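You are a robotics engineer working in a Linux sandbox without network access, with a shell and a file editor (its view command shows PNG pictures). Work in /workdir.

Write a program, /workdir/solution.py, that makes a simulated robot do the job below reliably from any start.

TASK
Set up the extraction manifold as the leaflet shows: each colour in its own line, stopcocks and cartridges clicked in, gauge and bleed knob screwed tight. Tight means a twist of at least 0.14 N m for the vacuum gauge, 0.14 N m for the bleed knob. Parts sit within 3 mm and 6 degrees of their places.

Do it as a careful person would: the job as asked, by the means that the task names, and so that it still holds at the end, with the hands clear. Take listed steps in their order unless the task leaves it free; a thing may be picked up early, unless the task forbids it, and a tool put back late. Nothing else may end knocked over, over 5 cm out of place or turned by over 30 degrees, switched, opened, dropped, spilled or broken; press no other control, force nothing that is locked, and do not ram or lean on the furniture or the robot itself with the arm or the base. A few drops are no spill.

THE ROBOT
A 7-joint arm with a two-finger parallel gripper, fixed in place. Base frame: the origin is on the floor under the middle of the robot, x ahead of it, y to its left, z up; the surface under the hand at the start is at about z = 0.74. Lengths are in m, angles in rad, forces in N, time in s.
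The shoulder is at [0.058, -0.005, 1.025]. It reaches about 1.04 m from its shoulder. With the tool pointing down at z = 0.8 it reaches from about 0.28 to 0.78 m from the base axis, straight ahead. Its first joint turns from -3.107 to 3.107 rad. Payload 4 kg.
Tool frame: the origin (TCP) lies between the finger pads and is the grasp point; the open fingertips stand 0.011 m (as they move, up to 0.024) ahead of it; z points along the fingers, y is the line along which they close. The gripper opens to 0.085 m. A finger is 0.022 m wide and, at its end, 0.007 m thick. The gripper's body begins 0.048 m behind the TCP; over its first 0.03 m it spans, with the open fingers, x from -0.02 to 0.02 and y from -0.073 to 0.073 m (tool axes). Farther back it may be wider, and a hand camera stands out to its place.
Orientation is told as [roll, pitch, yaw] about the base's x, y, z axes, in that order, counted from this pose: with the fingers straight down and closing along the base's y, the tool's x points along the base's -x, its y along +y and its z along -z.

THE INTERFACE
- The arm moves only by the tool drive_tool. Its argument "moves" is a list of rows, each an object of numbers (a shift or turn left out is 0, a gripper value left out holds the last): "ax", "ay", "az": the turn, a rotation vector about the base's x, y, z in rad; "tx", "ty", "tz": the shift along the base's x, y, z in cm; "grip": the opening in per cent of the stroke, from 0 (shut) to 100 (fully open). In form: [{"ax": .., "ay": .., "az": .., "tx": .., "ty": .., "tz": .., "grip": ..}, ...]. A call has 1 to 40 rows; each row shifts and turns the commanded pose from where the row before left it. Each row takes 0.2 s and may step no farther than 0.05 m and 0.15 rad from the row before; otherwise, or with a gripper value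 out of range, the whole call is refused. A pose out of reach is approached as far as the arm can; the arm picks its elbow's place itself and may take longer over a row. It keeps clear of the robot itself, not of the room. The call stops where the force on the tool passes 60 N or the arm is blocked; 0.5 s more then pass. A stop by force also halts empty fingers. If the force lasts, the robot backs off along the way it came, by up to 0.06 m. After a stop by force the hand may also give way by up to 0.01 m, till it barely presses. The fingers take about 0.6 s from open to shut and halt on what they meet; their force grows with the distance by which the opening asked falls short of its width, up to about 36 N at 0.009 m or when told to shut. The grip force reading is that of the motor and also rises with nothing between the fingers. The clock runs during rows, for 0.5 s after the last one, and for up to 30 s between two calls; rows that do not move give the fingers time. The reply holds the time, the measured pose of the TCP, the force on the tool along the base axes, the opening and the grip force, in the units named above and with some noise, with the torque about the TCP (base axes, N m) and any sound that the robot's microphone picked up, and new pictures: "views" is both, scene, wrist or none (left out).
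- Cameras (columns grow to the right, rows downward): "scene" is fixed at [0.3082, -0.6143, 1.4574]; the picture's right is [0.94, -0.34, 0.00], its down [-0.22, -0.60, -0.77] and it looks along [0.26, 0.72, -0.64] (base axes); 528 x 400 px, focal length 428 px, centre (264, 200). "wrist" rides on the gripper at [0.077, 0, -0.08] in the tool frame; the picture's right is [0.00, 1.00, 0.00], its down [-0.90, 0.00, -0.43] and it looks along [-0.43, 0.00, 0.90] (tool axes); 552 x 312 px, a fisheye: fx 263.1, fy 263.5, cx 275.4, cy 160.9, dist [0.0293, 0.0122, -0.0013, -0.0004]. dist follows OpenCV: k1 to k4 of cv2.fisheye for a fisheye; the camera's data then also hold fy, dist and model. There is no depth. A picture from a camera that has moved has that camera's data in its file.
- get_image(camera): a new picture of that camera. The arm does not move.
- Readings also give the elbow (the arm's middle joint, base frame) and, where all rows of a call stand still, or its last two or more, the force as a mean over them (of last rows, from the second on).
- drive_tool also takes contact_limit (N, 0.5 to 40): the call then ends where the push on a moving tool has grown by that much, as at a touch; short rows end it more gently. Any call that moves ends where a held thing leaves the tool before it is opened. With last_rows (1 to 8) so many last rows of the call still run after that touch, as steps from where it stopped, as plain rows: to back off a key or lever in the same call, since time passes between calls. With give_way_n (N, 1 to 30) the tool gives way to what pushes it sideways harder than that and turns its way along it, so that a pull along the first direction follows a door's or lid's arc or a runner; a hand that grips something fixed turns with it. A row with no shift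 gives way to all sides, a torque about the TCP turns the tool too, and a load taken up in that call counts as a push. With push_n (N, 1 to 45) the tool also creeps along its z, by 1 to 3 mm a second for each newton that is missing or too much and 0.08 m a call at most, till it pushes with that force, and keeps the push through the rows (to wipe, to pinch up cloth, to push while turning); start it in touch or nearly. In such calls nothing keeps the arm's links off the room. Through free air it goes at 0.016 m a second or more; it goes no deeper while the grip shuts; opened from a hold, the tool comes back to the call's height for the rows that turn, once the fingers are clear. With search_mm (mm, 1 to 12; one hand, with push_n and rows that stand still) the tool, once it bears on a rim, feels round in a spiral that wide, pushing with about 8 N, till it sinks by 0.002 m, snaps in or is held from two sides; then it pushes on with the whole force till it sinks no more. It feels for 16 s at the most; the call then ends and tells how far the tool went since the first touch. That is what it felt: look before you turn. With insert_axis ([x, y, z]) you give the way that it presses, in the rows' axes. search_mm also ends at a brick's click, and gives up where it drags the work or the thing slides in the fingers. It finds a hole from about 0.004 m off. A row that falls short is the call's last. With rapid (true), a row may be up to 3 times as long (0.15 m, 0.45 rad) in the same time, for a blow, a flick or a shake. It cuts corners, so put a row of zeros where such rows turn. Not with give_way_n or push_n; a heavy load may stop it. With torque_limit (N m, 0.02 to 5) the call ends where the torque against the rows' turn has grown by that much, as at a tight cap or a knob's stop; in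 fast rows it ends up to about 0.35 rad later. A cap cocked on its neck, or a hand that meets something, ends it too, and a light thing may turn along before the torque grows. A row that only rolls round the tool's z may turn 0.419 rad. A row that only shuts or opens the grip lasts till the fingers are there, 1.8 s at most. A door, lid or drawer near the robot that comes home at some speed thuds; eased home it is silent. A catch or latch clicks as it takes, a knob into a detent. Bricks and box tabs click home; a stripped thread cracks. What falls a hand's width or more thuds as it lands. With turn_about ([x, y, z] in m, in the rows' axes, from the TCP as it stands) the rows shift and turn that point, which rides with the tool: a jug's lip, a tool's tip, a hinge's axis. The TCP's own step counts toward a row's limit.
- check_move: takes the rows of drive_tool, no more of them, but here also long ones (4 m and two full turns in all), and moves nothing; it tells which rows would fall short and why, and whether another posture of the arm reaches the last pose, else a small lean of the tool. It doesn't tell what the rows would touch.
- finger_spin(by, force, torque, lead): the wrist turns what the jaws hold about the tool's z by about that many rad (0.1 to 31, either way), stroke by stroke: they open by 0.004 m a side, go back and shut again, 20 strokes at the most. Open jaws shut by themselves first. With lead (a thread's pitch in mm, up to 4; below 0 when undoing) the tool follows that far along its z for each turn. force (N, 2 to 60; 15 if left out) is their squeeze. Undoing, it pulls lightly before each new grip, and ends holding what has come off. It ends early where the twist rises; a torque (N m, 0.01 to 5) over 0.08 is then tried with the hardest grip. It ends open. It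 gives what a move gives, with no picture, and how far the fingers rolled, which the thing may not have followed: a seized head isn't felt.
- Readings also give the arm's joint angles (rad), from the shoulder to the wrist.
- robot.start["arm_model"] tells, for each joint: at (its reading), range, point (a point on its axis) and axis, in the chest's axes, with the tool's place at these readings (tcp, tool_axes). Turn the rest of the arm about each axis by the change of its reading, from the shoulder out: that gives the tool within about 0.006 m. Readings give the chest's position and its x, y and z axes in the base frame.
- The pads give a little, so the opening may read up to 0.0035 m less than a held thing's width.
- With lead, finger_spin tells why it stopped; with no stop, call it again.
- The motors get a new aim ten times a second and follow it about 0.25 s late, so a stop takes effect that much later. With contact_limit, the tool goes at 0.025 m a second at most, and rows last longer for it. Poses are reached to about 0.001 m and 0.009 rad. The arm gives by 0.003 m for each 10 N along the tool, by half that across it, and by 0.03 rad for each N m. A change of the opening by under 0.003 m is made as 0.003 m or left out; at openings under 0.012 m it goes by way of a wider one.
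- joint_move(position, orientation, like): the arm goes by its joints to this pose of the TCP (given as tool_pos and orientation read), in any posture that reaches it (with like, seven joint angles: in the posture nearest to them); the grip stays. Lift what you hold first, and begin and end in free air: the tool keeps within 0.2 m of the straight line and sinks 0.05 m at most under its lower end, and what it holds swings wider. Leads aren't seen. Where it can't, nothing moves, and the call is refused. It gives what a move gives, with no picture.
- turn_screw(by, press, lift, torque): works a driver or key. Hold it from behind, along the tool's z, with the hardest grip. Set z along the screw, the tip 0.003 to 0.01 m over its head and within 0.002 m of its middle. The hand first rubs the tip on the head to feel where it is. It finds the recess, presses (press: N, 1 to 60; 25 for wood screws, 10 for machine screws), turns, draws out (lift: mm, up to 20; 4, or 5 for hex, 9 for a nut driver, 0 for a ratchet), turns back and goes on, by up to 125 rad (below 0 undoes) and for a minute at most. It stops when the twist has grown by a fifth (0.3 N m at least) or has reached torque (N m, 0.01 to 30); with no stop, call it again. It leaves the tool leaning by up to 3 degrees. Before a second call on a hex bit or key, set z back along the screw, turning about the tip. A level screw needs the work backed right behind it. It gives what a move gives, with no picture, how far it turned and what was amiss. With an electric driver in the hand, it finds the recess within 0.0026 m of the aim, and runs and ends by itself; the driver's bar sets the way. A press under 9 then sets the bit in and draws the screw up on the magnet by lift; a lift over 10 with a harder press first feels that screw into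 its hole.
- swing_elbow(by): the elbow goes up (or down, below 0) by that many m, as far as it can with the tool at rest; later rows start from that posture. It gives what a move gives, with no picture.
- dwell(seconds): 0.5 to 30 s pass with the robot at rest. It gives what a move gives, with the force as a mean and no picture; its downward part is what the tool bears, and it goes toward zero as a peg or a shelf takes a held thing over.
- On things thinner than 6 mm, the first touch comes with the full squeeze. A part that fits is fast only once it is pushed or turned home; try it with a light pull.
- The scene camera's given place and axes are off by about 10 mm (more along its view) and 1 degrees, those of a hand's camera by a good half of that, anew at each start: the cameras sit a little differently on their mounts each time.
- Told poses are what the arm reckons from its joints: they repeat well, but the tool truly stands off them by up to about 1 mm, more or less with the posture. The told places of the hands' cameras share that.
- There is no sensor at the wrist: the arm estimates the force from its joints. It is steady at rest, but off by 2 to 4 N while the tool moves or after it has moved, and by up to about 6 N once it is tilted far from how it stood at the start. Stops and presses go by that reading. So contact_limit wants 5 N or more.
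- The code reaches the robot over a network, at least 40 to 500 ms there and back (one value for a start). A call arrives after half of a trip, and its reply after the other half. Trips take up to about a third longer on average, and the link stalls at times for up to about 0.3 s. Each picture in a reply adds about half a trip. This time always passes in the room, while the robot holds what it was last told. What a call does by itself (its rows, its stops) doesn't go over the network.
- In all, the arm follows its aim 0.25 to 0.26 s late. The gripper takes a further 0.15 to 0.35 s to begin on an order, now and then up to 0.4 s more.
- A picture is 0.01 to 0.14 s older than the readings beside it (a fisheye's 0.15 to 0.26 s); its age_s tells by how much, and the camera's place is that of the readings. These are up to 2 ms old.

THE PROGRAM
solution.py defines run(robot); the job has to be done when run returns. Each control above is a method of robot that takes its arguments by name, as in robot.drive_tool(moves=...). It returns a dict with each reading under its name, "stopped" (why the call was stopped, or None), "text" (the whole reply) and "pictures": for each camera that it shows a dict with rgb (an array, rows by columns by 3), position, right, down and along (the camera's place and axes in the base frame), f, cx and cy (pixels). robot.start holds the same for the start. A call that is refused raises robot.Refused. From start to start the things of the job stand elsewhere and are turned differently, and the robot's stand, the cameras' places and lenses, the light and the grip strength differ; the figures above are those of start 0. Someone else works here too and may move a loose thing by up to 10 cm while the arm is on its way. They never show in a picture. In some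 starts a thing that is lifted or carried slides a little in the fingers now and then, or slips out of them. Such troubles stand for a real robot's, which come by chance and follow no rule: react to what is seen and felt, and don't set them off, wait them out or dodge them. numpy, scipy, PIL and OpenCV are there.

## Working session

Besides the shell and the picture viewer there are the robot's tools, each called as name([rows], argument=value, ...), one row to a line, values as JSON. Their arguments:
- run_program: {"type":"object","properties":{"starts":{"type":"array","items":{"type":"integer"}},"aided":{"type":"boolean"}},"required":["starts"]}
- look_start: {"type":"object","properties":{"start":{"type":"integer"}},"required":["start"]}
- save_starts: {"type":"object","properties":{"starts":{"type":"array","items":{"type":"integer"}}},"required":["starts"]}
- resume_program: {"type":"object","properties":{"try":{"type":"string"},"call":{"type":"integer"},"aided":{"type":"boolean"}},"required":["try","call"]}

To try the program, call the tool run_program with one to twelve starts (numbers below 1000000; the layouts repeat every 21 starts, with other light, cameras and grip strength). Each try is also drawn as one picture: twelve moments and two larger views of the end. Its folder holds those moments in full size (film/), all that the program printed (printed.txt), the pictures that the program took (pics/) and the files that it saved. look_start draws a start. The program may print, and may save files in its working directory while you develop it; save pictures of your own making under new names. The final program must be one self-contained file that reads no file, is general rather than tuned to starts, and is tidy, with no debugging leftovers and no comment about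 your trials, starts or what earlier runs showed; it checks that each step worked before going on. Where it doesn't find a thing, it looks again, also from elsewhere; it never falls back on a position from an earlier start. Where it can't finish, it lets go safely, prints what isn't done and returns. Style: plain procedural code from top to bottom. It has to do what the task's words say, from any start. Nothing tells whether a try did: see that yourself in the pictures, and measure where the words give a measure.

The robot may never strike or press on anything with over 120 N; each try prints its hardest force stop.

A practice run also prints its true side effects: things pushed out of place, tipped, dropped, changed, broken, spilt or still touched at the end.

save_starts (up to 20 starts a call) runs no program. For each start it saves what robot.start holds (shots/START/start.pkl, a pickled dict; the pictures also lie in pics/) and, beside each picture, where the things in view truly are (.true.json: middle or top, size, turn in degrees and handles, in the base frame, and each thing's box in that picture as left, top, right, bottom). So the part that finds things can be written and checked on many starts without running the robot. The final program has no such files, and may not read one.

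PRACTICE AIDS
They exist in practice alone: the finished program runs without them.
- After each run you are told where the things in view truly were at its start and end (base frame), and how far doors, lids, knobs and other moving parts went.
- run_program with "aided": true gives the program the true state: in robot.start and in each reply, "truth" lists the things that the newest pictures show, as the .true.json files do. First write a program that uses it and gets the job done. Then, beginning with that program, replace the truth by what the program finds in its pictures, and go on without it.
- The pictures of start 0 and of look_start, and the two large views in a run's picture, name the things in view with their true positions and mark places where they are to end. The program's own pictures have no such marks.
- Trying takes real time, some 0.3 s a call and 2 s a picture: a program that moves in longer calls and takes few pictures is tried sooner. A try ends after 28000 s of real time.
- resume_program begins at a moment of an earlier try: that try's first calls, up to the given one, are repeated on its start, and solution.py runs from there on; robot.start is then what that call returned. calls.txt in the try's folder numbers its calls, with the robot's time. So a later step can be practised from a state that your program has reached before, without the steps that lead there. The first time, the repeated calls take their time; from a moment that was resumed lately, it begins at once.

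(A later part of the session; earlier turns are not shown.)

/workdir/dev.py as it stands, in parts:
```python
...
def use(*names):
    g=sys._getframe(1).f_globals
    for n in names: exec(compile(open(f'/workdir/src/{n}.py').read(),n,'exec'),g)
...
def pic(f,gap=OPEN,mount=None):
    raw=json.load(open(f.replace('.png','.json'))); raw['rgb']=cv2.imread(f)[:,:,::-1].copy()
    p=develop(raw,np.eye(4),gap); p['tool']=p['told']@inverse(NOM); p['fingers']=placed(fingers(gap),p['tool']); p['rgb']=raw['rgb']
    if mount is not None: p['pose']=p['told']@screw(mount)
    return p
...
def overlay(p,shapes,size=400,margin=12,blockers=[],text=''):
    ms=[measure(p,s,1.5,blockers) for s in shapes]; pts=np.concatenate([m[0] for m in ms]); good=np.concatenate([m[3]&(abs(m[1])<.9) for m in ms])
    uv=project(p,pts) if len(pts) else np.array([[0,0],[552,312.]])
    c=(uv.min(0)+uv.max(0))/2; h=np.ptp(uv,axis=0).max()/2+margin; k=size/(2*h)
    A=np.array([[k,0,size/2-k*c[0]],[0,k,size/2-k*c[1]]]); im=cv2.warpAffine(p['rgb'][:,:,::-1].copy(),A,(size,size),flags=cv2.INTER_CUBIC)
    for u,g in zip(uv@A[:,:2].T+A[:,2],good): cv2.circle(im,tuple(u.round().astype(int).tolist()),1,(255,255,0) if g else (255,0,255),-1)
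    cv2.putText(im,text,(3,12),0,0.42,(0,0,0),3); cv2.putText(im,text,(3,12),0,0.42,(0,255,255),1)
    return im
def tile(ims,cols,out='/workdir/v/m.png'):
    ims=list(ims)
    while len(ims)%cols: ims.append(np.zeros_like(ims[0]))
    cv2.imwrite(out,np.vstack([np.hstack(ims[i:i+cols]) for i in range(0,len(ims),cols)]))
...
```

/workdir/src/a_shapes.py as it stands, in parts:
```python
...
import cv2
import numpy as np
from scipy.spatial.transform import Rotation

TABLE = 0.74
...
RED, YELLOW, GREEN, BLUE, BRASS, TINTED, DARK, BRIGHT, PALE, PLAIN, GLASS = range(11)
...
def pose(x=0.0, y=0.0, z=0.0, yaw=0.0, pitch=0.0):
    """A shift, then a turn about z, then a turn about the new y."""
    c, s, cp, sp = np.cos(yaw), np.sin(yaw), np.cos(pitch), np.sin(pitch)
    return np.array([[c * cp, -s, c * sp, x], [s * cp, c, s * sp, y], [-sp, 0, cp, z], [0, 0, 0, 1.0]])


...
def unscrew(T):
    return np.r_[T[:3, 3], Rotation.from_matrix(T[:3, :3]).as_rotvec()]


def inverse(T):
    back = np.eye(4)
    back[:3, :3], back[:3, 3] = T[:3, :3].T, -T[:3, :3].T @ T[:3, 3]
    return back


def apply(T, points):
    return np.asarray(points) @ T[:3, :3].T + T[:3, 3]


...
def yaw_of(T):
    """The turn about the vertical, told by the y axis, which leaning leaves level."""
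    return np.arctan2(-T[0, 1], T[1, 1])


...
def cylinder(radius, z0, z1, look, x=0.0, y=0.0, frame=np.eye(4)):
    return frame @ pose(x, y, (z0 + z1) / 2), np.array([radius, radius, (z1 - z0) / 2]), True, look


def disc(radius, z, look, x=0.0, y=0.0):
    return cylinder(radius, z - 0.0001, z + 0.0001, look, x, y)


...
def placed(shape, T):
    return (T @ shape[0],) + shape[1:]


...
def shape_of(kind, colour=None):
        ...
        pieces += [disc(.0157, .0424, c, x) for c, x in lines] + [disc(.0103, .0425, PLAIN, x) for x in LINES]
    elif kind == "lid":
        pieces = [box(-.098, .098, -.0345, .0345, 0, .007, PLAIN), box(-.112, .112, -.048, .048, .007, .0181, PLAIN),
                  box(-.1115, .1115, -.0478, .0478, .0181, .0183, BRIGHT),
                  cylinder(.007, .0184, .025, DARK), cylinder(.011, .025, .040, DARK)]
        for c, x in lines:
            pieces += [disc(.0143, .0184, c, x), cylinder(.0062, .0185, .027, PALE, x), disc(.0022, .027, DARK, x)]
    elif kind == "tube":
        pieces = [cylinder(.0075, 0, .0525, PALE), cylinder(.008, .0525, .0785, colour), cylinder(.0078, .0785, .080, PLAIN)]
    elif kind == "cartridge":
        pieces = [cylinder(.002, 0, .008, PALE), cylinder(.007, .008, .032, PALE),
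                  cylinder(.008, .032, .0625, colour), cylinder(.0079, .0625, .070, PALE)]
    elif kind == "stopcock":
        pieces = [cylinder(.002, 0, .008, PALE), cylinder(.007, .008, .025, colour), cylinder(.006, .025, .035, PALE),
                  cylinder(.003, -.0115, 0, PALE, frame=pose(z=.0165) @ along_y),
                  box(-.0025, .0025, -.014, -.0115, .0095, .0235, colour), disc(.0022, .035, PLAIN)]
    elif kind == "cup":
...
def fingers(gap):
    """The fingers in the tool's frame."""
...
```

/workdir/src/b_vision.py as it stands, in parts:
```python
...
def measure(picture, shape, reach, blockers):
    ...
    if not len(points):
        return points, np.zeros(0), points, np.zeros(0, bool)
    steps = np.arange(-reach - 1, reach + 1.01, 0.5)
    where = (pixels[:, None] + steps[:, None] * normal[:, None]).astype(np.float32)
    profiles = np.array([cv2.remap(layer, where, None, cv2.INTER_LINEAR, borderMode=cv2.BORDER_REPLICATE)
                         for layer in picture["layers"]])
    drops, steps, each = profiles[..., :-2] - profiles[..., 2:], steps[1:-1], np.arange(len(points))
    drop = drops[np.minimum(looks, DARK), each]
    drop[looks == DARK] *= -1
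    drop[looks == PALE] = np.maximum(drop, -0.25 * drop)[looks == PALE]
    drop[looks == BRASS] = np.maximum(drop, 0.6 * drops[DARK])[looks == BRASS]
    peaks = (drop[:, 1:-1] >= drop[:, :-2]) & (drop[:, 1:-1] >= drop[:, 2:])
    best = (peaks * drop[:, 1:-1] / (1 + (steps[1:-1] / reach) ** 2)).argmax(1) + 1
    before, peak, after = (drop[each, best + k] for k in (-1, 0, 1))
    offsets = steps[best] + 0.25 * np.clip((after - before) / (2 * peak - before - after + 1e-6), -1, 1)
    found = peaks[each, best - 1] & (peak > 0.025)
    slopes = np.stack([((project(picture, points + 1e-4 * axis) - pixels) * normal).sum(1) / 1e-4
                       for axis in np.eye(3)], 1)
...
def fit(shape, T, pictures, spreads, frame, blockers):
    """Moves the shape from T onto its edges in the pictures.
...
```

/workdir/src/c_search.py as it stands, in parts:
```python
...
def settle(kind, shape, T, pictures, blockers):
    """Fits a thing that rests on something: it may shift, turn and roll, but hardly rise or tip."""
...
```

run_program(starts=[12], aided=true)

```text
start 12: the program ran to its end; ended at 678 s after 290 calls; force stops 0; side effects: none; picture: runs/020_start12/film.png
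truly, at the start (base frame, m): glass vacuum chamber middle [0.571, 0.087, 0.794], turned -87.0 degrees; tube carrier middle [0.388, 0.322, 0.783], turned -175.0 degrees; chamber lid middle [0.394, 0.138, 0.76], turned -106.0 degrees; collection tube middle [0.645, 0.336, 0.784], turned -84.0 degrees; sample cup middle [0.406, -0.2, 0.764], turned 138.0 degrees; collection tube middle [0.636, 0.428, 0.784], turned -84.0 degrees; sample cup middle [0.69, -0.212, 0.764], turned 96.0 degrees; collection tube middle [0.65, 0.291, 0.784], turned -84.0 degrees; sample cup middle [0.632, -0.33, 0.764], turned -104.0 degrees; collection tube middle [0.641, 0.382, 0.784], turned -84.0 degrees; sample cup middle [0.383, -0.312, 0.764], turned 156.0 degrees; stopcock middle [0.523, -0.257, 0.746], turned -150.0 degrees; sorbent cartridge middle [0.602, 0.286, 0.779], turned -84.0 degrees; stopcock middle [0.694, -0.089, 0.746], turned 36.0 degrees; sorbent cartridge middle [0.597, 0.332, 0.779], turned -84.0 degrees; stopcock middle [0.484, -0.268, 0.746], turned 55.0 degrees
truly, at the end (base frame, m): glass vacuum chamber middle [0.571, 0.087, 0.794], turned -87.0 degrees; tube carrier middle [0.561, 0.116, 0.794], turned -87.0 degrees; chamber lid middle [0.394, 0.138, 0.76], turned -106.0 degrees; collection tube middle [0.558, 0.188, 0.797], turned -57.0 degrees; sample cup middle [0.406, -0.2, 0.764], turned 138.0 degrees; collection tube middle [0.559, 0.149, 0.797], turned -57.0 degrees; sample cup middle [0.69, -0.212, 0.764], turned 96.0 degrees; collection tube middle [0.623, 0.277, 0.784], turned -63.0 degrees; sample cup middle [0.632, -0.33, 0.764], turned -104.0 degrees; sample cup middle [0.383, -0.312, 0.764], turned 156.0 degrees; stopcock middle [0.523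, -0.257, 0.746], turned -150.0 degrees; sorbent cartridge middle [0.602, 0.286, 0.779], turned -84.0 degrees; stopcock middle [0.694, -0.089, 0.746], turned 36.0 degrees; sorbent cartridge middle [0.597, 0.332, 0.779], turned -84.0 degrees; stopcock middle [0.484, -0.268, 0.746], turned 55.0 degrees; sorbent cartridge middle [0.588, 0.423, 0.779], turned -84.0 degrees
7 -152 lying T:none
[205 475s cpu50]   confirm #87 tube2 0.50 d -74.8,-40.1,0.5 r -1.0,-0.5,-177.9 T:none
[205 475s cpu50] grip ('tube', 2) None -inf
[205 475s cpu50] TROUBLE ('tube', 2) there is no room to take hold of it
[209 482s cpu50]   confirm #88 carrier 0.93 d 0.2,0.1,0.0 r -0.0,0.0,-0.0 T:0.2,1.3,-1.3 -0.1deg
[213 487s cpu51]   confirm #89 tube2 0.74 d 67.7,30.7,-0.1 r 0.2,0.1,178.6 T:none
[213 487s cpu51] grip ('tube', 2) None -inf
[213 487s cpu51] TROUBLE ('tube', 2) there is no room to take hold of it
[217 494s cpu51]   confirm #90 carrier 0.00 d 0.0,0.0,0.0 r -0.0,0.0,0.0 T:0.2,1.3,-1.3 -0.1deg
[219 500s cpu51]   confirm #91 carrier 0.00 d 0.0,0.0,0.0 r -0.0,0.0,0.0 T:0.2,1.3,-1.3 -0.1deg
[225 517s cpu59]   seek #92 chamber 0.27 d -12.3,-0.2,0.0 r 0.0,0.0,4.4 at 0.547 0.119 0.740 -82 T:-10.1,2.4,0.0 4.8deg
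[227 531s cpu59]   confirm #93 carrier 0.00 d 0.0,0.0,0.0 r 0.0,-0.0,0.0 T:-11.9,1.3,-1.3 4.3deg
[229 538s cpu59]   confirm #94 carrier 0.00 d 0.0,0.0,0.0 r 0.0,-0.0,0.0 T:-11.9,1.3,-1.3 4.3deg
[241 560s cpu59]    REFUSED [0.37 0.13 1.03] [ 0.58 -0.17 -0.05  2.15  0.34  0.82 -0.82] [ 0.37 -0.1   1.03] [-0.53 -0.22  0.    2.19 -0.31  0.8   0.7 ]
[253 586s cpu68]   seek #95 chamber 0.66 d 12.5,0.2,0.0 r 0.0,0.0,-4.4 at 0.559 0.119 0.740 -86 T:-0.0,1.6,0.0 0.3deg
[255 600s cpu68]   confirm #96 carrier 0.00 d 0.0,0.0,0.0 r 0.0,0.0,-0.0 T:0.4,1.3,-1.3 -0.1deg
[257 606s cpu68]   confirm #97 carrier 0.00 d 0.0,0.0,0.0 r 0.0,0.0,-0.0 T:0.4,1.3,-1.3 -0.1deg
[269 629s cpu69]    REFUSED [0.36 0.13 1.03] [ 0.6  -0.17 -0.03  2.15  0.35  0.83 -0.83] [ 0.37 -0.1   1.03] [-0.53 -0.22  0.    2.19 -0.31  0.8   0.7 ]
[281 654s cpu78]   seek #98 chamber 0.69 d 0.1,0.0,0.0 r 0.0,0.0,0.1 at 0.559 0.119 0.740 -86 T:0.1,1.6,0.0 0.4deg
[283 669s cpu78]   confirm #99 carrier 0.00 d 0.0,0.0,0.0 r 0.0,0.0,0.0 T:0.5,1.4,-1.3 -0.1deg
[285 675s cpu78]   confirm #100 carrier 0.00 d 0.0,0.0,0.0 r 0.0,0.0,0.0 T:0.5,1.4,-1.3 -0.1deg
[285 675s cpu78] TROUBLE ('tube', 2) the carrier can't be found
Stopped at: tube of the green line: the carrier can't be found. Not done: tube of the green line, tube of the blue line, lid, bleed knob, gauge, stopcock of the red line, stopcock of the yellow line, stopcock of the green line, stopcock of the blue line, cartridge of the red line, cartridge of the yellow line, cartridge of the green line, cartridge of the blue line, cup of the red line, cup of the yellow line, cup of the green line, cup of the blue line.
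[287 678s cpu78] END pics 100
```

```bash
cd /workdir; head -135 runs/020_start12/printed.txt | cut -c1-170 | sed 's/ cpu[0-9]*//'
```

```text
[16 36s]    REFUSED [0.37 0.13 1.03] [ 0.61 -0.17 -0.03  2.15  0.35  0.83 -0.84] [ 0.37 -0.1   1.03] [-0.53 -0.22  0.    2.19 -0.31  0.8   0.7 ]
[28 62s] table 0.247 0.530
[28 62s]   seek #0 lid 0.53  at 0.395 0.140 0.740 -105 T:0.8,2.0,0.5 0.7deg
[28 62s] mount [ 0.65  0.58  4.06  1.57 -3.18  3.87] 0.821
[28 62s]   seek #1 lid 0.83 d 0.8,1.1,0.0 r 0.0,0.0,-0.1 at 0.396 0.141 0.740 -105 T:1.6,3.2,0.5 0.6deg
[28 62s]   seek #2 carrier 0.86  at 0.390 0.326 0.740 -174 T:1.7,3.7,0.0 0.5deg
[28 62s]   seek #3 chamber 0.85  at 0.562 0.122 0.740 -87 T:2.9,3.7,0.0 -0.0deg
[28 62s]   seek #4 leaflet 0.96  at 0.731 -0.151 0.740 1 
[28 62s]   seek #5 apparatus 0.28  at 0.605 -0.475 0.740 -1 
[28 62s]   seek #6 full rack 0.79  at 0.620 0.361 0.740 -84 
[28 62s]   seek #7 holder 1.00  at 0.603 -0.184 0.740 -93 
[30 92s]   confirm #8 lid 0.93 d -1.5,-0.3,0.0 r 0.0,0.0,-0.0 T:0.0,2.8,0.5 0.6deg
[40 135s] mount [ 2.4   1.56  3.58 -1.03 -1.19  3.61] 0.874
[40 135s]   confirm #9 lid 0.84 d -0.5,-2.4,0.0 r 0.0,0.0,0.0 T:-0.5,0.4,0.5 0.6deg
[40 135s]   confirm #10 carrier 0.86 d -2.0,-2.5,0.0 r 0.0,0.0,-0.0 T:-0.3,1.2,0.0 0.5deg
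[40 135s]   confirm #11 chamber 0.84 d -2.0,-2.5,0.0 r 0.0,0.0,0.0 T:0.9,1.3,0.0 0.0deg
[40 135s]   confirm #12 leaflet 0.99 d -2.0,-2.4,0.0 r 0.0,0.0,0.0 
[40 135s]   confirm #13 apparatus 0.30 d -1.4,-0.9,0.0 r 0.0,0.0,0.9 
[40 135s]   confirm #14 full rack 0.78 d -1.9,-2.4,0.0 r 0.0,0.0,0.0 
[40 135s]   confirm #15 holder 1.00 d -2.3,-2.7,0.0 r 0.0,0.0,-0.1 
[40 135s]   seek #16 stopcock0 0.81  at 0.535 -0.270 0.747 119 lying T:0.7,1.1,-0.7 -0.7deg tilt90
[40 135s]   seek #17 stopcock1 0.78  at 0.681 -0.075 0.746 -54 lying T:0.1,1.5,0.3 -0.2deg tilt90
[40 135s]   seek #18 stopcock2 0.85  at 0.468 -0.260 0.747 -35 lying T:0.7,0.2,-0.0 -0.4deg tilt90
[40 135s]   seek #19 stopcock3 0.83  at 0.446 -0.017 0.747 0 lying T:none
[40 135s]   seek #20 gauge 0.75  at 0.433 -0.091 0.740 0 
[40 135s]   seek #21 bleed knob 0.94  at 0.517 -0.166 0.740 0 
[40 135s]   seek #22 cup0 0.84  at 0.691 -0.210 0.740 0 T:1.0,1.7,0.0
[40 135s]   seek #23 cup1 0.83  at 0.633 -0.329 0.740 0 T:1.2,1.3,0.0
[40 135s]   seek #24 cup2 0.79  at 0.384 -0.311 0.740 0 T:1.3,1.0,0.0
[40 135s]   seek #25 cup3 0.64  at 0.408 -0.199 0.740 0 T:1.5,0.7,0.2
[44 162s]   confirm #26 full rack 0.59 d 0.4,-0.6,0.0 r 0.0,0.0,-0.0 
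[46 169s] tube (2, 0, 3, 1) [[0.18, 0.18, 0.64, 0.14], [0.69, 0.18, 0.15, 0.19], [0.18, 0.18, 0.17, 0.37], [0.18, 0.56, 0.17, 0.14]]
[46 169s] cartridge (3, 2, 0, 1) [[0.2, 0.24, 0.26, 0.69], [0.21, 0.24, 0.63, 0.23], [0.47, 0.24, 0.26, 0.23], [0.2, 0.59, 0.26, 0.23]]
[46 169s] STEP carrier
[48 175s]   confirm #27 chamber 0.71 d -0.4,-0.4,0.0 r 0.0,0.0,-0.1 T:0.4,0.9,0.0 -0.1deg
[50 179s]   confirm #28 carrier 0.87 d 0.1,0.1,0.0 r 0.0,0.0,-0.0 T:-0.2,1.3,0.0 0.5deg
[50 179s] grip ('carrier',) (6, False) 0.447
[53 189s]   confirm #29 carrier 0.85 d -0.1,-0.4,0.0 r 0.0,0.0,0.1 T:-0.3,0.9,0.0 0.5deg
[57 196s]   grasp carrier gap 0.0180 force 41.800 off [-0.34  0.12  0.2 ]
[61 207s]   confirm #30 chamber 0.74 d -0.6,0.5,0.0 r 0.0,0.0,-0.1 T:-0.2,1.4,0.0 -0.1deg
[61 207s]   hold #31 carrier 0.94 d -0.8,-0.3,-1.3 r 0.0,0.4,0.1 T:-0.4,0.4,-0.6 -0.0deg
[63 210s]   confirm #32 chamber 0.72 d 0.4,0.1,0.0 r 0.0,0.0,0.2 T:0.4,1.5,0.0 0.1deg
[63 210s]   hold #33 carrier 0.98 d -0.1,-0.1,0.1 r -0.0,0.2,0.0 T:0.2,0.4,-0.6 -0.0deg tilt1
[66 218s]   seat carrier left -1.1 F [-0.9, 1.2, -0.1] touch
[70 224s]   confirm #34 chamber 0.70 d -0.7,-0.1,0.0 r 0.0,0.0,0.3 T:-0.1,1.5,0.0 0.4deg
[70 224s]   sits #35 carrier 0.91 d 0.7,0.7,-1.3 r -0.1,0.0,-0.3 T:-0.3,1.2,-1.3 0.1deg
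[70 224s] STEP tube0
[72 226s]   confirm #36 carrier 0.93 d 0.2,-0.3,0.0 r 0.0,0.0,-0.0 T:-0.1,0.9,-1.3 0.1deg
[74 231s]   confirm #37 tube0 0.78 d 1.2,0.6,0.2 r 0.6,-0.6,0.0 T:0.4,1.6,0.2
[74 231s] grip ('tube', 0) (16, False) 0.191
[77 236s]   confirm #38 tube0 0.74 d -0.6,-0.2,-0.8 r -0.1,0.2,-0.0 T:-0.0,1.5,-0.5
[81 243s]   grasp tube0 gap 0.0155 force 41.800 off [ 0.44 -0.43 -0.22]
[86 252s]   confirm #39 carrier 0.98 d -0.1,0.1,0.0 r -0.0,-0.0,0.0 T:-0.3,1.0,-1.3 0.1deg
[86 252s]   hold #40 tube0 0.61 d 0.1,-1.5,-0.5 r -1.2,-0.1,0.0 T:0.4,0.4,-1.1 tilt1
[88 255s]   confirm #41 carrier 0.88 d -0.2,-0.2,0.0 r 0.0,0.0,-0.1 T:-0.5,0.8,-1.3 0.0deg
[88 255s]   hold #42 tube0 0.64 d -0.8,-0.4,0.7 r -0.6,0.4,-0.0 T:-0.5,0.4,-0.3 tilt1
[91 260s]   seat tube0 left 0.8 F [-1.1, 0.1, 0.7] touch
[97 272s]   confirm #43 carrier 0.91 d 0.1,0.2,0.0 r -0.0,-0.0,0.2 T:0.6,1.0,-1.3 0.2deg
[97 272s]   sits #44 tube0 0.44 d 1.5,1.2,1.7 r 0.4,-0.4,0.0 T:0.8,1.8,0.4
[97 272s] STEP tube1
[99 274s]   confirm #45 carrier 0.93 d -0.2,0.1,0.0 r 0.0,0.0,-0.0 T:0.4,1.1,-1.3 0.2deg
[101 279s]   confirm #46 tube1 0.79 d 1.1,0.4,0.2 r 0.3,-0.8,0.0 T:0.0,1.1,0.2
[101 279s] grip ('tube', 1) (40, False) 0.073
[104 284s]   confirm #47 tube1 0.81 d -0.4,0.4,-0.3 r 0.4,0.2,-0.0 T:-0.2,1.1,-0.1
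[108 291s]   grasp tube1 gap 0.0155 force 41.700 off [-0.42 -0.15 -0.37]
[113 300s]   confirm #48 carrier 0.85 d -0.2,-0.2,0.0 r 0.0,0.0,-0.0 T:0.3,0.9,-1.3 0.1deg
[113 300s]   hold #49 tube1 0.54 d -0.4,-2.5,-0.6 r -1.6,0.2,-0.0 T:-0.6,0.1,-0.9 tilt1
[115 303s]   confirm #50 carrier 0.97 d 0.2,0.0,0.0 r 0.0,0.0,-0.1 T:0.5,0.9,-1.3 0.1deg
[115 303s]   hold #51 tube1 0.62 d 0.4,0.9,1.4 r -0.3,0.2,-0.0 T:-0.2,1.1,1.1 tilt1
[118 309s]   seat tube1 left 2.3 F [-1.1, 0.4, 1.5] touch
[124 320s]   confirm #52 carrier 0.93 d 0.2,0.4,0.0 r 0.0,0.0,-0.0 T:-0.3,1.3,-1.3 0.0deg
[124 320s]   sits #53 tube1 0.73 d 1.4,0.8,3.1 r 0.1,-0.3,0.0 T:1.2,1.0,1.8
[126 326s]   confirm #54 carrier 0.97 d 0.3,-0.1,0.0 r -0.0,-0.0,-0.1 T:0.0,1.1,-1.3 -0.1deg
[126 326s]   sits #55 tube1 0.64 d 0.6,0.2,0.9 r 0.1,-0.3,0.0 T:0.7,0.2,-0.4
[126 326s] STEP tube2
[128 332s]   confirm #56 carrier 0.91 d -0.0,0.1,0.0 r -0.0,-0.0,0.0 T:0.0,1.3,-1.3 -0.0deg
[130 336s]   confirm #57 tube2 0.39 d 1.1,1.2,-0.0 r 0.6,0.2,0.0 T:0.5,1.4,-0.0
[130 336s] grip ('tube', 2) (14, False) 0.233
[133 341s]   confirm #58 tube2 0.35 d -0.1,-0.1,-0.0 r -0.1,-0.0,0.0 T:0.4,1.4,-0.1
[137 347s]   grasp tube2 gap 0.0158 force 42.300 off [ 0.73 -0.13 -0.5 ]
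[142 358s]   confirm #59 carrier 0.90 d 0.1,-0.2,0.0 r -0.0,-0.0,-0.0 T:0.1,1.1,-1.3 -0.1deg
[142 358s]   hold #60 tube2 0.35 d 0.1,-1.6,0.6 r -0.8,0.1,0.0 T:0.1,1.8,0.3 tilt1
[144 360s]   confirm #61 carrier 0.95 d -0.2,-0.4,0.0 r -0.0,-0.0,-0.1 T:-0.0,0.7,-1.3 -0.1deg
[144 360s]   hold #62 tube2 0.42 d -0.8,-0.1,1.9 r -1.0,0.4,-0.0 T:-0.2,2.0,2.5 tilt1
[147 366s]   seat tube2 left 3.9 F [-0.2, 0.7, 1.9] touch
[149 369s]   confirm #63 carrier 0.86 d -0.3,-0.4,0.0 r -0.0,-0.0,-0.1 T:-0.3,1.4,-1.3 -0.2deg
[149 369s]   hold #64 tube2 0.31 d -0.1,1.3,2.4 r -0.6,0.5,0.0 T:-0.2,3.2,5.3 tilt2
[151 372s]   confirm #65 carrier 0.93 d 0.2,-0.3,0.0 r -0.0,-0.0,-0.2 T:-0.2,1.1,-1.3 -0.4deg
[151 372s]   hold #66 tube2 0.47 d 0.1,-0.5,0.3 r -0.3,-0.1,0.0 T:0.1,3.2,5.4 tilt2
[154 377s]   seat tube2 left 6.5 F [0.1, 0.8, 1.5] touch
[156 380s]   confirm #67 carrier 0.88 d -0.3,-1.8,0.0 r -0.0,-0.0,0.1 T:0.5,0.3,-1.3 -0.3deg
[156 380s]   hold #68 tube2 0.46 d 0.3,0.8,0.8 r 0.2,-0.1,-0.0 T:0.3,4.1,5.6 tilt3
[158 383s]   confirm #69 carrier 0.88 d -0.2,0.2,0.0 r -0.0,-0.0,-0.1 T:0.3,0.5,-1.3 -0.4deg
[158 383s]   hold #70 tube2 0.58 d -0.2,-0.4,-0.6 r -0.1,-0.2,-0.0 T:-0.3,3.8,5.0 tilt3
[161 388s]   seat tube2 left 6.6 F [-1.0, 2.2, 1.7] touch
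[163 391s]   confirm #71 carrier 0.92 d 0.0,0.2,0.0 r -0.0,0.0,0.1 T:0.3,0.7,-1.3 -0.3deg
[163 391s]   hold #72 tube2 0.39 d 0.0,0.5,0.3 r -0.0,-0.1,-0.0 T:-0.0,4.2,5.4 tilt3
[165 394s]   confirm #73 carrier 0.91 d 0.1,-0.1,0.0 r 0.0,-0.0,-0.1 T:0.4,0.6,-1.3 -0.4deg
[165 394s]   hold #74 tube2 0.46 d -0.2,-0.2,1.3 r -0.4,0.3,0.0 T:0.1,4.0,7.6 tilt3
[168 399s]   seat tube2 left 10.5 F [-0.9, 2.2, 1.4] touch
[170 402s]   confirm #75 carrier 0.93 d 0.6,-0.1,0.0 r -0.0,-0.0,0.5 T:-0.0,0.5,-1.3 0.1deg
[170 402s]   hold #76 tube2 0.45 d 0.6,6.1,1.1 r 4.9,-0.1,0.0 T:0.3,3.5,7.1 tilt9
[172 405s]   confirm #77 carrier 0.88 d 0.1,-0.0,0.0 r -0.0,0.0,-0.1 T:0.1,0.5,-1.3 0.0deg
[172 405s]   hold #78 tube2 0.38 d 0.1,0.1,-0.6 r 0.1,-0.3,0.0 T:0.0,5.0,7.0 tilt4
[175 410s]   seat tube2 left 9.7 F [-0.4, 1.2, 2.0] touch
[177 414s]   confirm #79 carrier 0.88 d 2.0,-0.4,0.0 r 0.0,0.0,-0.2 T:0.1,1.1,-1.3 -0.2deg
[177 414s]   hold #80 tube2 0.39 d 0.3,1.5,-1.4 r 2.0,0.2,-0.0 T:0.5,3.6,5.4 tilt5
[179 416s]   confirm #81 carrier 0.90 d -0.3,-0.2,0.0 r -0.0,0.0,0.0 T:-0.2,0.9,-1.3 -0.2deg
[179 416s]   hold #82 tube2 0.38 d -0.7,0.5,-0.7 r 0.7,0.4,-0.0 T:0.3,4.0,5.0 tilt4
[182 422s]   seat tube2 left 5.9 F [-0.8, 2.7, 1.2] touch
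[183 424s] TROUBLE ('tube', 2) it doesn't go in
[193 443s]   confirm #83 carrier 0.94 d -0.7,0.3,0.0 r -0.0,-0.0,0.1 T:0.1,1.2,-1.3 -0.1deg
[195 447s]   confirm #84 tube2 0.13 d -8.2,-3.8,-0.3 r -1.4,-0.6,-0.0 T:none
[197 453s]   confirm #85 tube2 0.22 d -6.6,-4.4,0.1 r 0.1,-0.1,0.0 T:none
[203 468s]   seek #86 tube2 0.64 d -8.8,1.1,-32.9 r 80.7,-40.0,-51.2 at 0.648 0.297 0.747 -152 lying T:none
[205 475s]   confirm #87 tube2 0.50 d -74.8,-40.1,0.5 r -1.0,-0.5,-177.9 T:none
[205 475s] grip ('tube', 2) None -inf
[205 475s] TROUBLE ('tube', 2) there is no room to take hold of it
[209 482s]   confirm #88 carrier 0.93 d 0.2,0.1,0.0 r -0.0,0.0,-0.0 T:0.2,1.3,-1.3 -0.1deg
[213 487s]   confirm #89 tube2 0.74 d 67.7,30.7,-0.1 r 0.2,0.1,178.6 T:none
[213 487s] grip ('tube', 2) None -inf
[213 487s] TROUBLE ('tube', 2) there is no room to take hold of it
[217 494s]   confirm #90 carrier 0.00 d 0.0,0.0,0.0 r -0.0,0.0,0.0 T:0.2,1.3,-1.3 -0.1deg
[219 500s]   confirm #91 carrier 0.00 d 0.0,0.0,0.0 r -0.0,0.0,0.0 T:0.2,1.3,-1.3 -0.1deg
[225 517s]   seek #92 chamber 0.27 d -12.3,-0.2,0.0 r 0.0,0.0,4.4 at 0.547 0.119 0.740 -82 T:-10.1,2.4,0.0 4.8deg
[227 531s]   confirm #93 carrier 0.00 d 0.0,0.0,0.0 r 0.0,-0.0,0.0 T:-11.9,1.3,-1.3 4.3deg
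[229 538s]   confirm #94 carrier 0.00 d 0.0,0.0,0.0 r 0.0,-0.0,0.0 T:-11.9,1.3,-1.3 4.3deg
[241 560s]    REFUSED [0.37 0.13 1.03] [ 0.58 -0.17 -0.05  2.15  0.34  0.82 -0.82] [ 0.37 -0.1   1.03] [-0.53 -0.22  0.    2.19 -0.31  0.8   0.7 ]
[253 586s]   seek #95 chamber 0.66 d 12.5,0.2,0.0 r 0.0,0.0,-4.4 at 0.559 0.119 0.740 -86 T:-0.0,1.6,0.0 0.3deg
[255 600s]   confirm #96 carrier 0.00 d 0.0,0.0,0.0 r 0.0,0.0,-0.0 T:0.4,1.3,-1.3 -0.1deg
[257 606s]   confirm #97 carrier 0.00 d 0.0,0.0,0.0 r 0.0,0.0,-0.0 T:0.4,1.3,-1.3 -0.1deg
[269 629s]    REFUSED [0.36 0.13 1.03] [ 0.6  -0.17 -0.03  2.15  0.35  0.83 -0.83] [ 0.37 -0.1   1.03] [-0.53 -0.22  0.    2.19 -0.31  0.8   0.7 ]
[281 654s]   seek #98 chamber 0.69 d 0.1,0.0,0.0 r 0.0,0.0,0.1 at 0.559 0.119 0.740 -86 T:0.1,1.6,0.0 0.4deg
[283 669s]   confirm #99 carrier 0.00 d 0.0,0.0,0.0 r 0.0,0.0,0.0 T:0.5,1.4,-1.3 -0.1deg
[285 675s]   confirm #100 carrier 0.00 d 0.0,0.0,0.0 r 0.0,0.0,0.0 T:0.5,1.4,-1.3 -0.1deg
```

View /workdir/runs/020_start12/film.png

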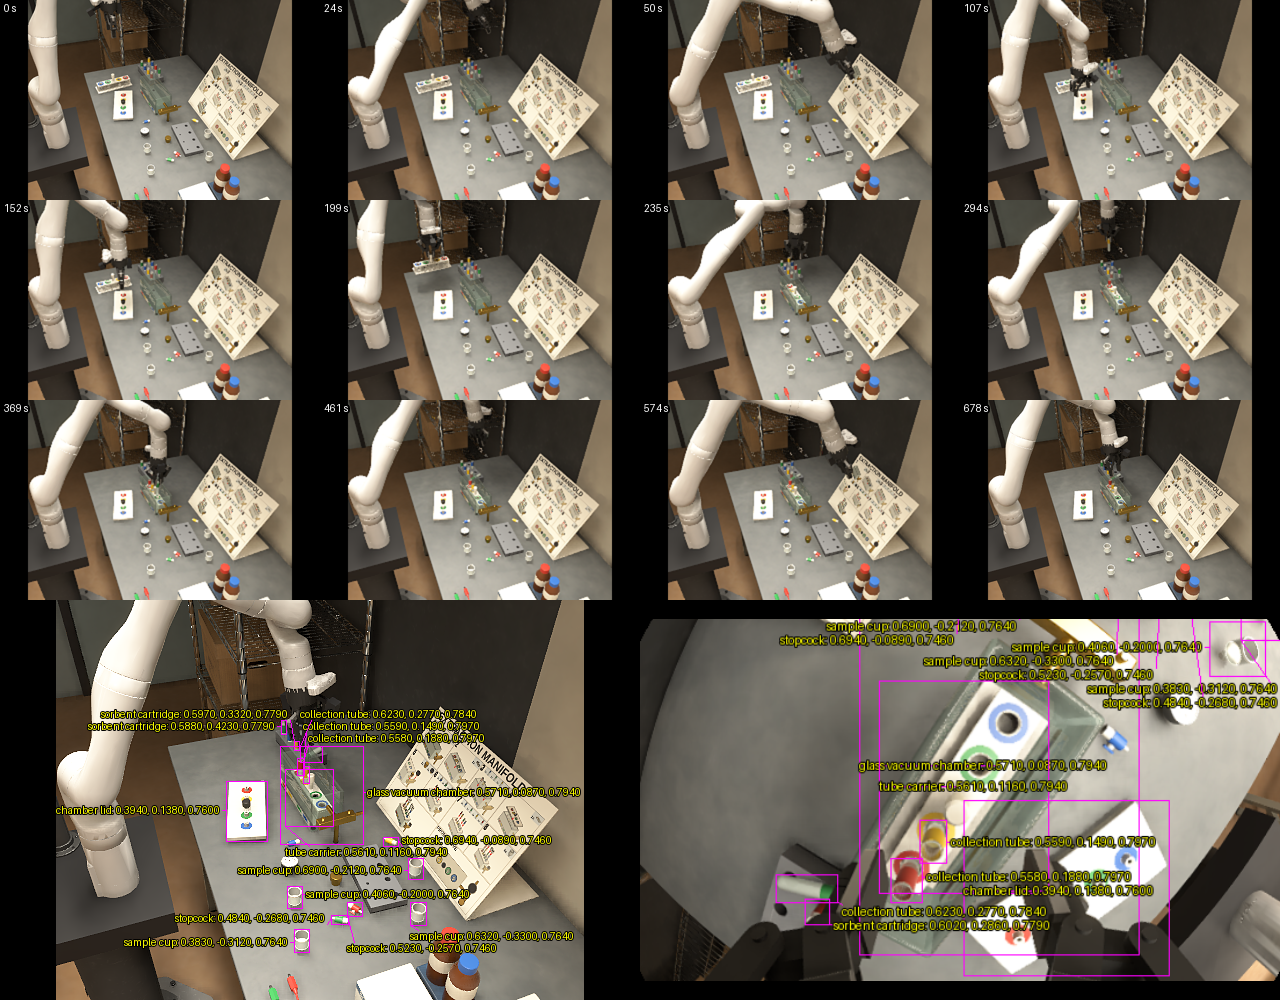

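```bash
cd /workdir; python3 - <<'EOF'
f='/workdir/src/a_shapes.py'
s=open(f).read()
i,j=s.index('def inverse(T)'),s.index('def apply(')
s=s[:i]+s[j:]
s=s.replace('import numpy as np\n','import numpy as np\nfrom numpy.linalg import inv as inverse\n')
open(f,'w').write(s)
EOF
cat > vf.py <<'EOF'
# vf.py RUN(_startS) fit numbers...   (n:k = k-th picture; options size=, margin=, cols=)
from dev import *
use('c_search','d_motion')
def load(run):
    d=glob.glob(f'/workdir/runs/{run}*' if '_' not in str(run) else f'/workdir/runs/{run}')[0]
    D=pickle.load(open(d+'/debug.pkl','rb')); D['files']=[f for f in sorted(glob.glob(d+'/pics/*wrist.png'),key=lambda f:int(f.split('/')[-1].split('_')[0]))]; return D
def pics_of(D,n):
    out=[]
    for i,gap,P_,tool in D['fits'][n]['pics']:
        p=pic(D['files'][i],gap); p['pose']=P_; p['tool']=tool; p['fingers']=placed(fingers(gap),tool); p['gap']=gap; out.append(p)
    return out
def blockers_of(f): return [placed(shape_of(*k),T) for k,T in f['things'].items() if k!=f['name']] or []
if __name__=='__main__':
    o=dict(size=320,margin=14,cols=4); o.update({a.split('=')[0]:int(a.split('=')[1]) for a in sys.argv if '=' in a})
    D=load(sys.argv[1]); ims=[]
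    for a in sys.argv[2:]:
        if '=' in a: continue
        n,k=(list(map(int,a.split(':')))+[0])[:2]; f=D['fits'][n]; p=pics_of(D,n)[k]
        ims.append(overlay(p,[placed(shape_of(*f['name']),f['T'])],o['size'],o['margin'],blockers_of(f),'%s %s %s %.2f'%(a,f['tag'],f['name'],f['share'])))
    tile(ims,min(o['cols'],len(ims)))
EOF
python3 vf.py 020 40 42 49 51 57 58 60 62 44 53 31 39
```

```text
(no output)
```

View /workdir/v/m.png

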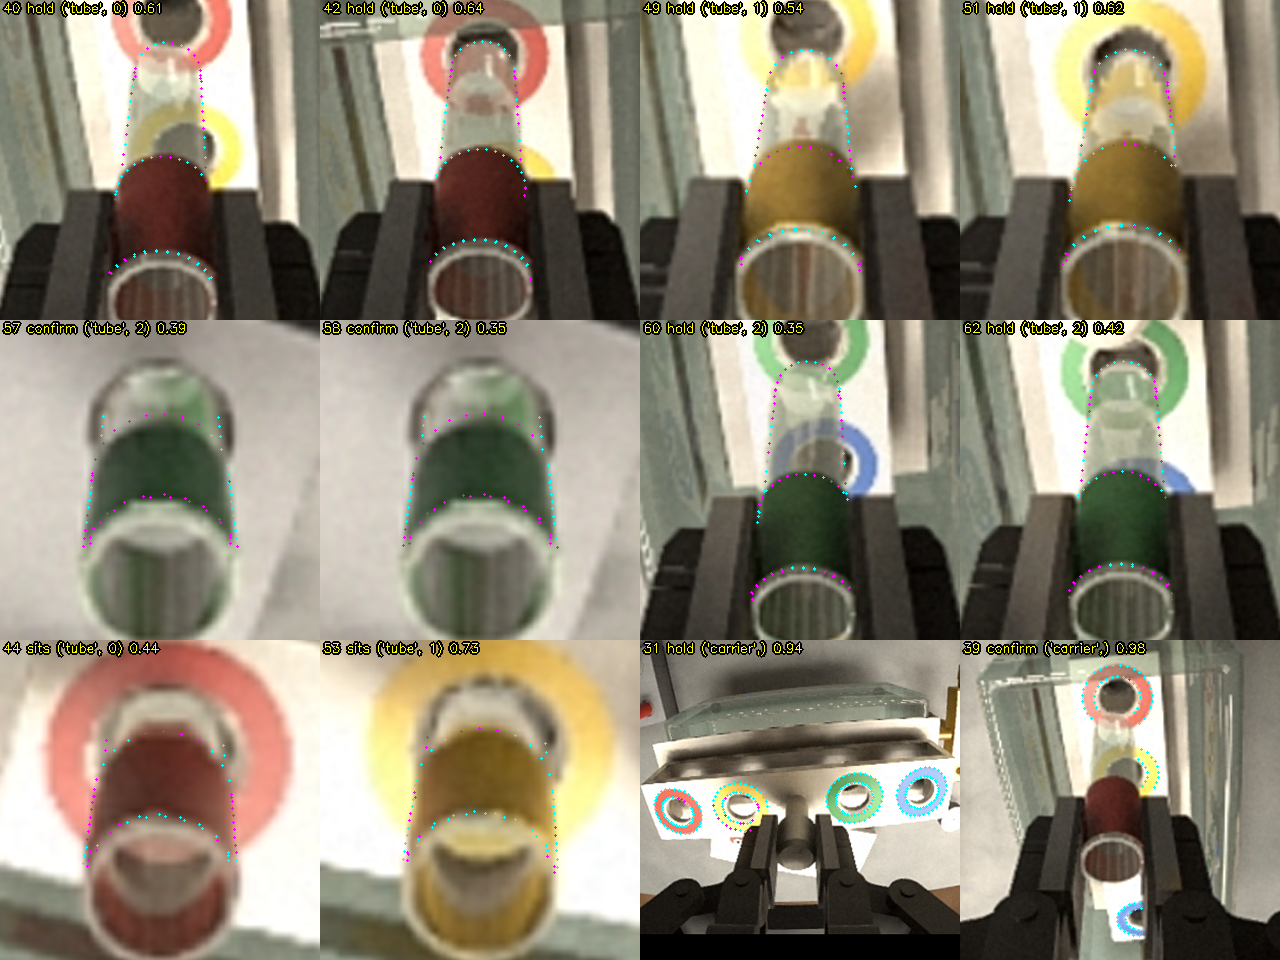

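```bash
cd /workdir; python3 - <<'EOF'
def sub(f,a,b,n=1):
    s=open(f).read(); assert s.count(a)>=1,(f,a); open(f,'w').write(s.replace(a,b))
sub('src/b_vision.py','''    drop[looks == DARK] *= -1
''','''    purity = (profiles[np.minimum(looks, DARK), each] / (profiles[DARK] + 0.02))[:, :-2]
    drop[looks < BRASS] = np.maximum(drop, -0.6 * np.clip(4 * purity - 0.8, 0, 1) * drops[DARK])[looks < BRASS]
    drop[looks == DARK] *= -1
''')
sub('src/a_shapes.py','''[cylinder(.0075, 0, .0525, PALE), cylinder(.008, .0525, .0785, colour), cylinder(.0078, .0785, .080, PLAIN)]''',
'''[cylinder(.0075, 0, .0525, PLAIN), cylinder(.008, .0525, .0785, colour), cylinder(.0079, .0785, .080, BRIGHT),
                  disc(.0068, .080, PLAIN)]''')
EOF
cat > t11.py <<'EOF'
from vf import *
D=load(sys.argv[1]); ims=[]
for n in map(int,sys.argv[2:]):
    f=D['fits'][n]; ps=pics_of(D,n); name=f['name']; p=ps[0]; B=blockers_of(f); ref=f['ref']
    if f['tag']=='hold':
        n0=n
        while D['fits'][n0-2]['tag']=='hold': n0-=2
        ref=p['tool']@inverse(D['fits'][n0]['pics'][0][3])@D['fits'][n0]['ref']
        frame=pose(*apply(p['tool'],[0,0,.015]),yaw_of(p['tool']))
        T,sh=fit(shape_of(*name),ref,ps,(0.001,0.0004,0.003,0,0.01,0),frame,B)
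        d=np.r_[(T[:3,3]-ref[:3,3])@frame[:3,:3]*1000,np.degrees(unscrew(T@inverse(ref))[3:]@frame[:3,:3])]
    else:
        T,sh=settle(name[0],shape_of(*name),ref,ps,B); d=np.r_[(T[:3,3]-ref[:3,3])*1000,np.degrees(unscrew(T@inverse(ref))[3:])]
    print(n,f['tag'],name,'%.2f -> %.2f'%(f['share'],sh),d.round(1))
    ims.append(overlay(p,[placed(shape_of(*name),T)],320,14,B,'%d %.2f'%(n,sh)))
tile(ims[:12],4)
EOF
python3 t11.py 020 40 42 49 51 57 58 60 62 44 53 64 66 68 70 37 46 31 39 30 18
```

```text
40 hold ('tube', 0) 0.61 -> 0.71 [ 0.9  0.2 -1.2 -0.  -0.3 -0. ]
42 hold ('tube', 0) 0.64 -> 0.78 [ 1.2 -0.1 -0.9  0.  -0.6  0. ]
49 hold ('tube', 1) 0.54 -> 0.77 [ 0.1  0.  -0.5  0.  -0.3 -0. ]
51 hold ('tube', 1) 0.62 -> 0.85 [-0.2  0.5 -0.  -0.  -0.4 -0. ]
57 confirm ('tube', 2) 0.39 -> 0.42 [ 0.6 -0.1  0.2 -0.1 -0.4  0. ]
58 confirm ('tube', 2) 0.35 -> 0.41 [ 0.3 -0.8  0.2 -0.4 -1.2 -0. ]
60 hold ('tube', 2) 0.35 -> 0.64 [ 0.8  0.3 -0.7 -0.   0.5 -0. ]
62 hold ('tube', 2) 0.42 -> 0.69 [ 0.6  0.1  0.  -0.   0.4 -0. ]
44 sits ('tube', 0) 0.44 -> 0.76 [ 0.2  0.3  0.2 -0.  -0.1  0. ]
53 sits ('tube', 1) 0.73 -> 0.77 [ 0.4  0.6  0.2  0.3 -0.5  0. ]
64 hold ('tube', 2) 0.31 -> 0.68 [ 0.6  0.  -0.5 -0.   0.3 -0. ]
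66 hold ('tube', 2) 0.47 -> 0.74 [ 1.6  0.2 -0.4  0.  -0.2  0. ]
68 hold ('tube', 2) 0.46 -> 0.70 [0.3 0.2 0.2 0.  0.5 0. ]
70 hold ('tube', 2) 0.58 -> 0.74 [ 1.7 -0.1 -0.4 -0.  -0.4 -0. ]
37 confirm ('tube', 0) 0.78 -> 0.67 [ 0.3 -0.1  0.1  0.1  0.1  0. ]
46 confirm ('tube', 1) 0.79 -> 0.67 [0.1 0.1 0.2 0.  0.3 0. ]
31 hold ('carrier',) 0.94 -> 0.93 [ 0.7  0.3 -1.3 -0.  -0.3  0. ]
39 confirm ('carrier',) 0.98 -> 0.99 [-0.1  0.1  0.   0.  -0.   0. ]
30 confirm ('chamber',) 0.74 -> 0.74 [-0.6  0.5  0.   0.   0.  -0.1]Traceback (most recent call last):
  File "/workdir/t11.py", line 13, in <module>
    T,sh=settle(name[0],shape_of(*name),ref,ps,B); d=np.r_[(T[:3,3]-ref[:3,3])*1000,np.degrees(unscrew(T@inverse(ref))[3:])]
         ~~~~~~^^^^^^^^^^^^^^^^^^^^^^^^^^^^^^^^^^
  File "c_search", line 136, in settle
  File "c_search", line 115, in stands
TypeError: 'NoneType' object is not subscriptable
```

View /workdir/v/m.png

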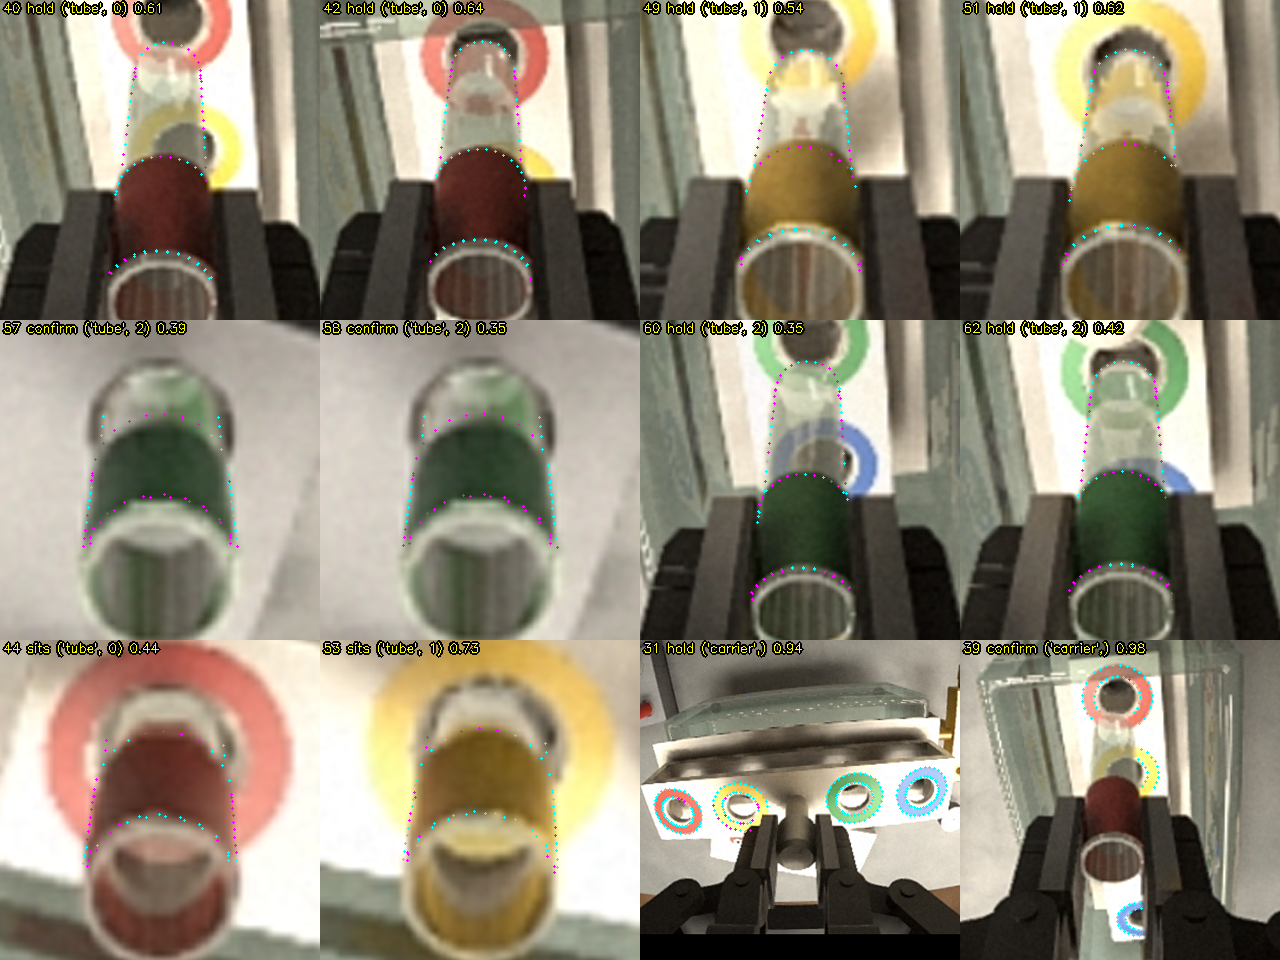

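```bash
cd /workdir; python3 t11.py 020 57 37 60 51 >/dev/null
```

```text
(no output)
```

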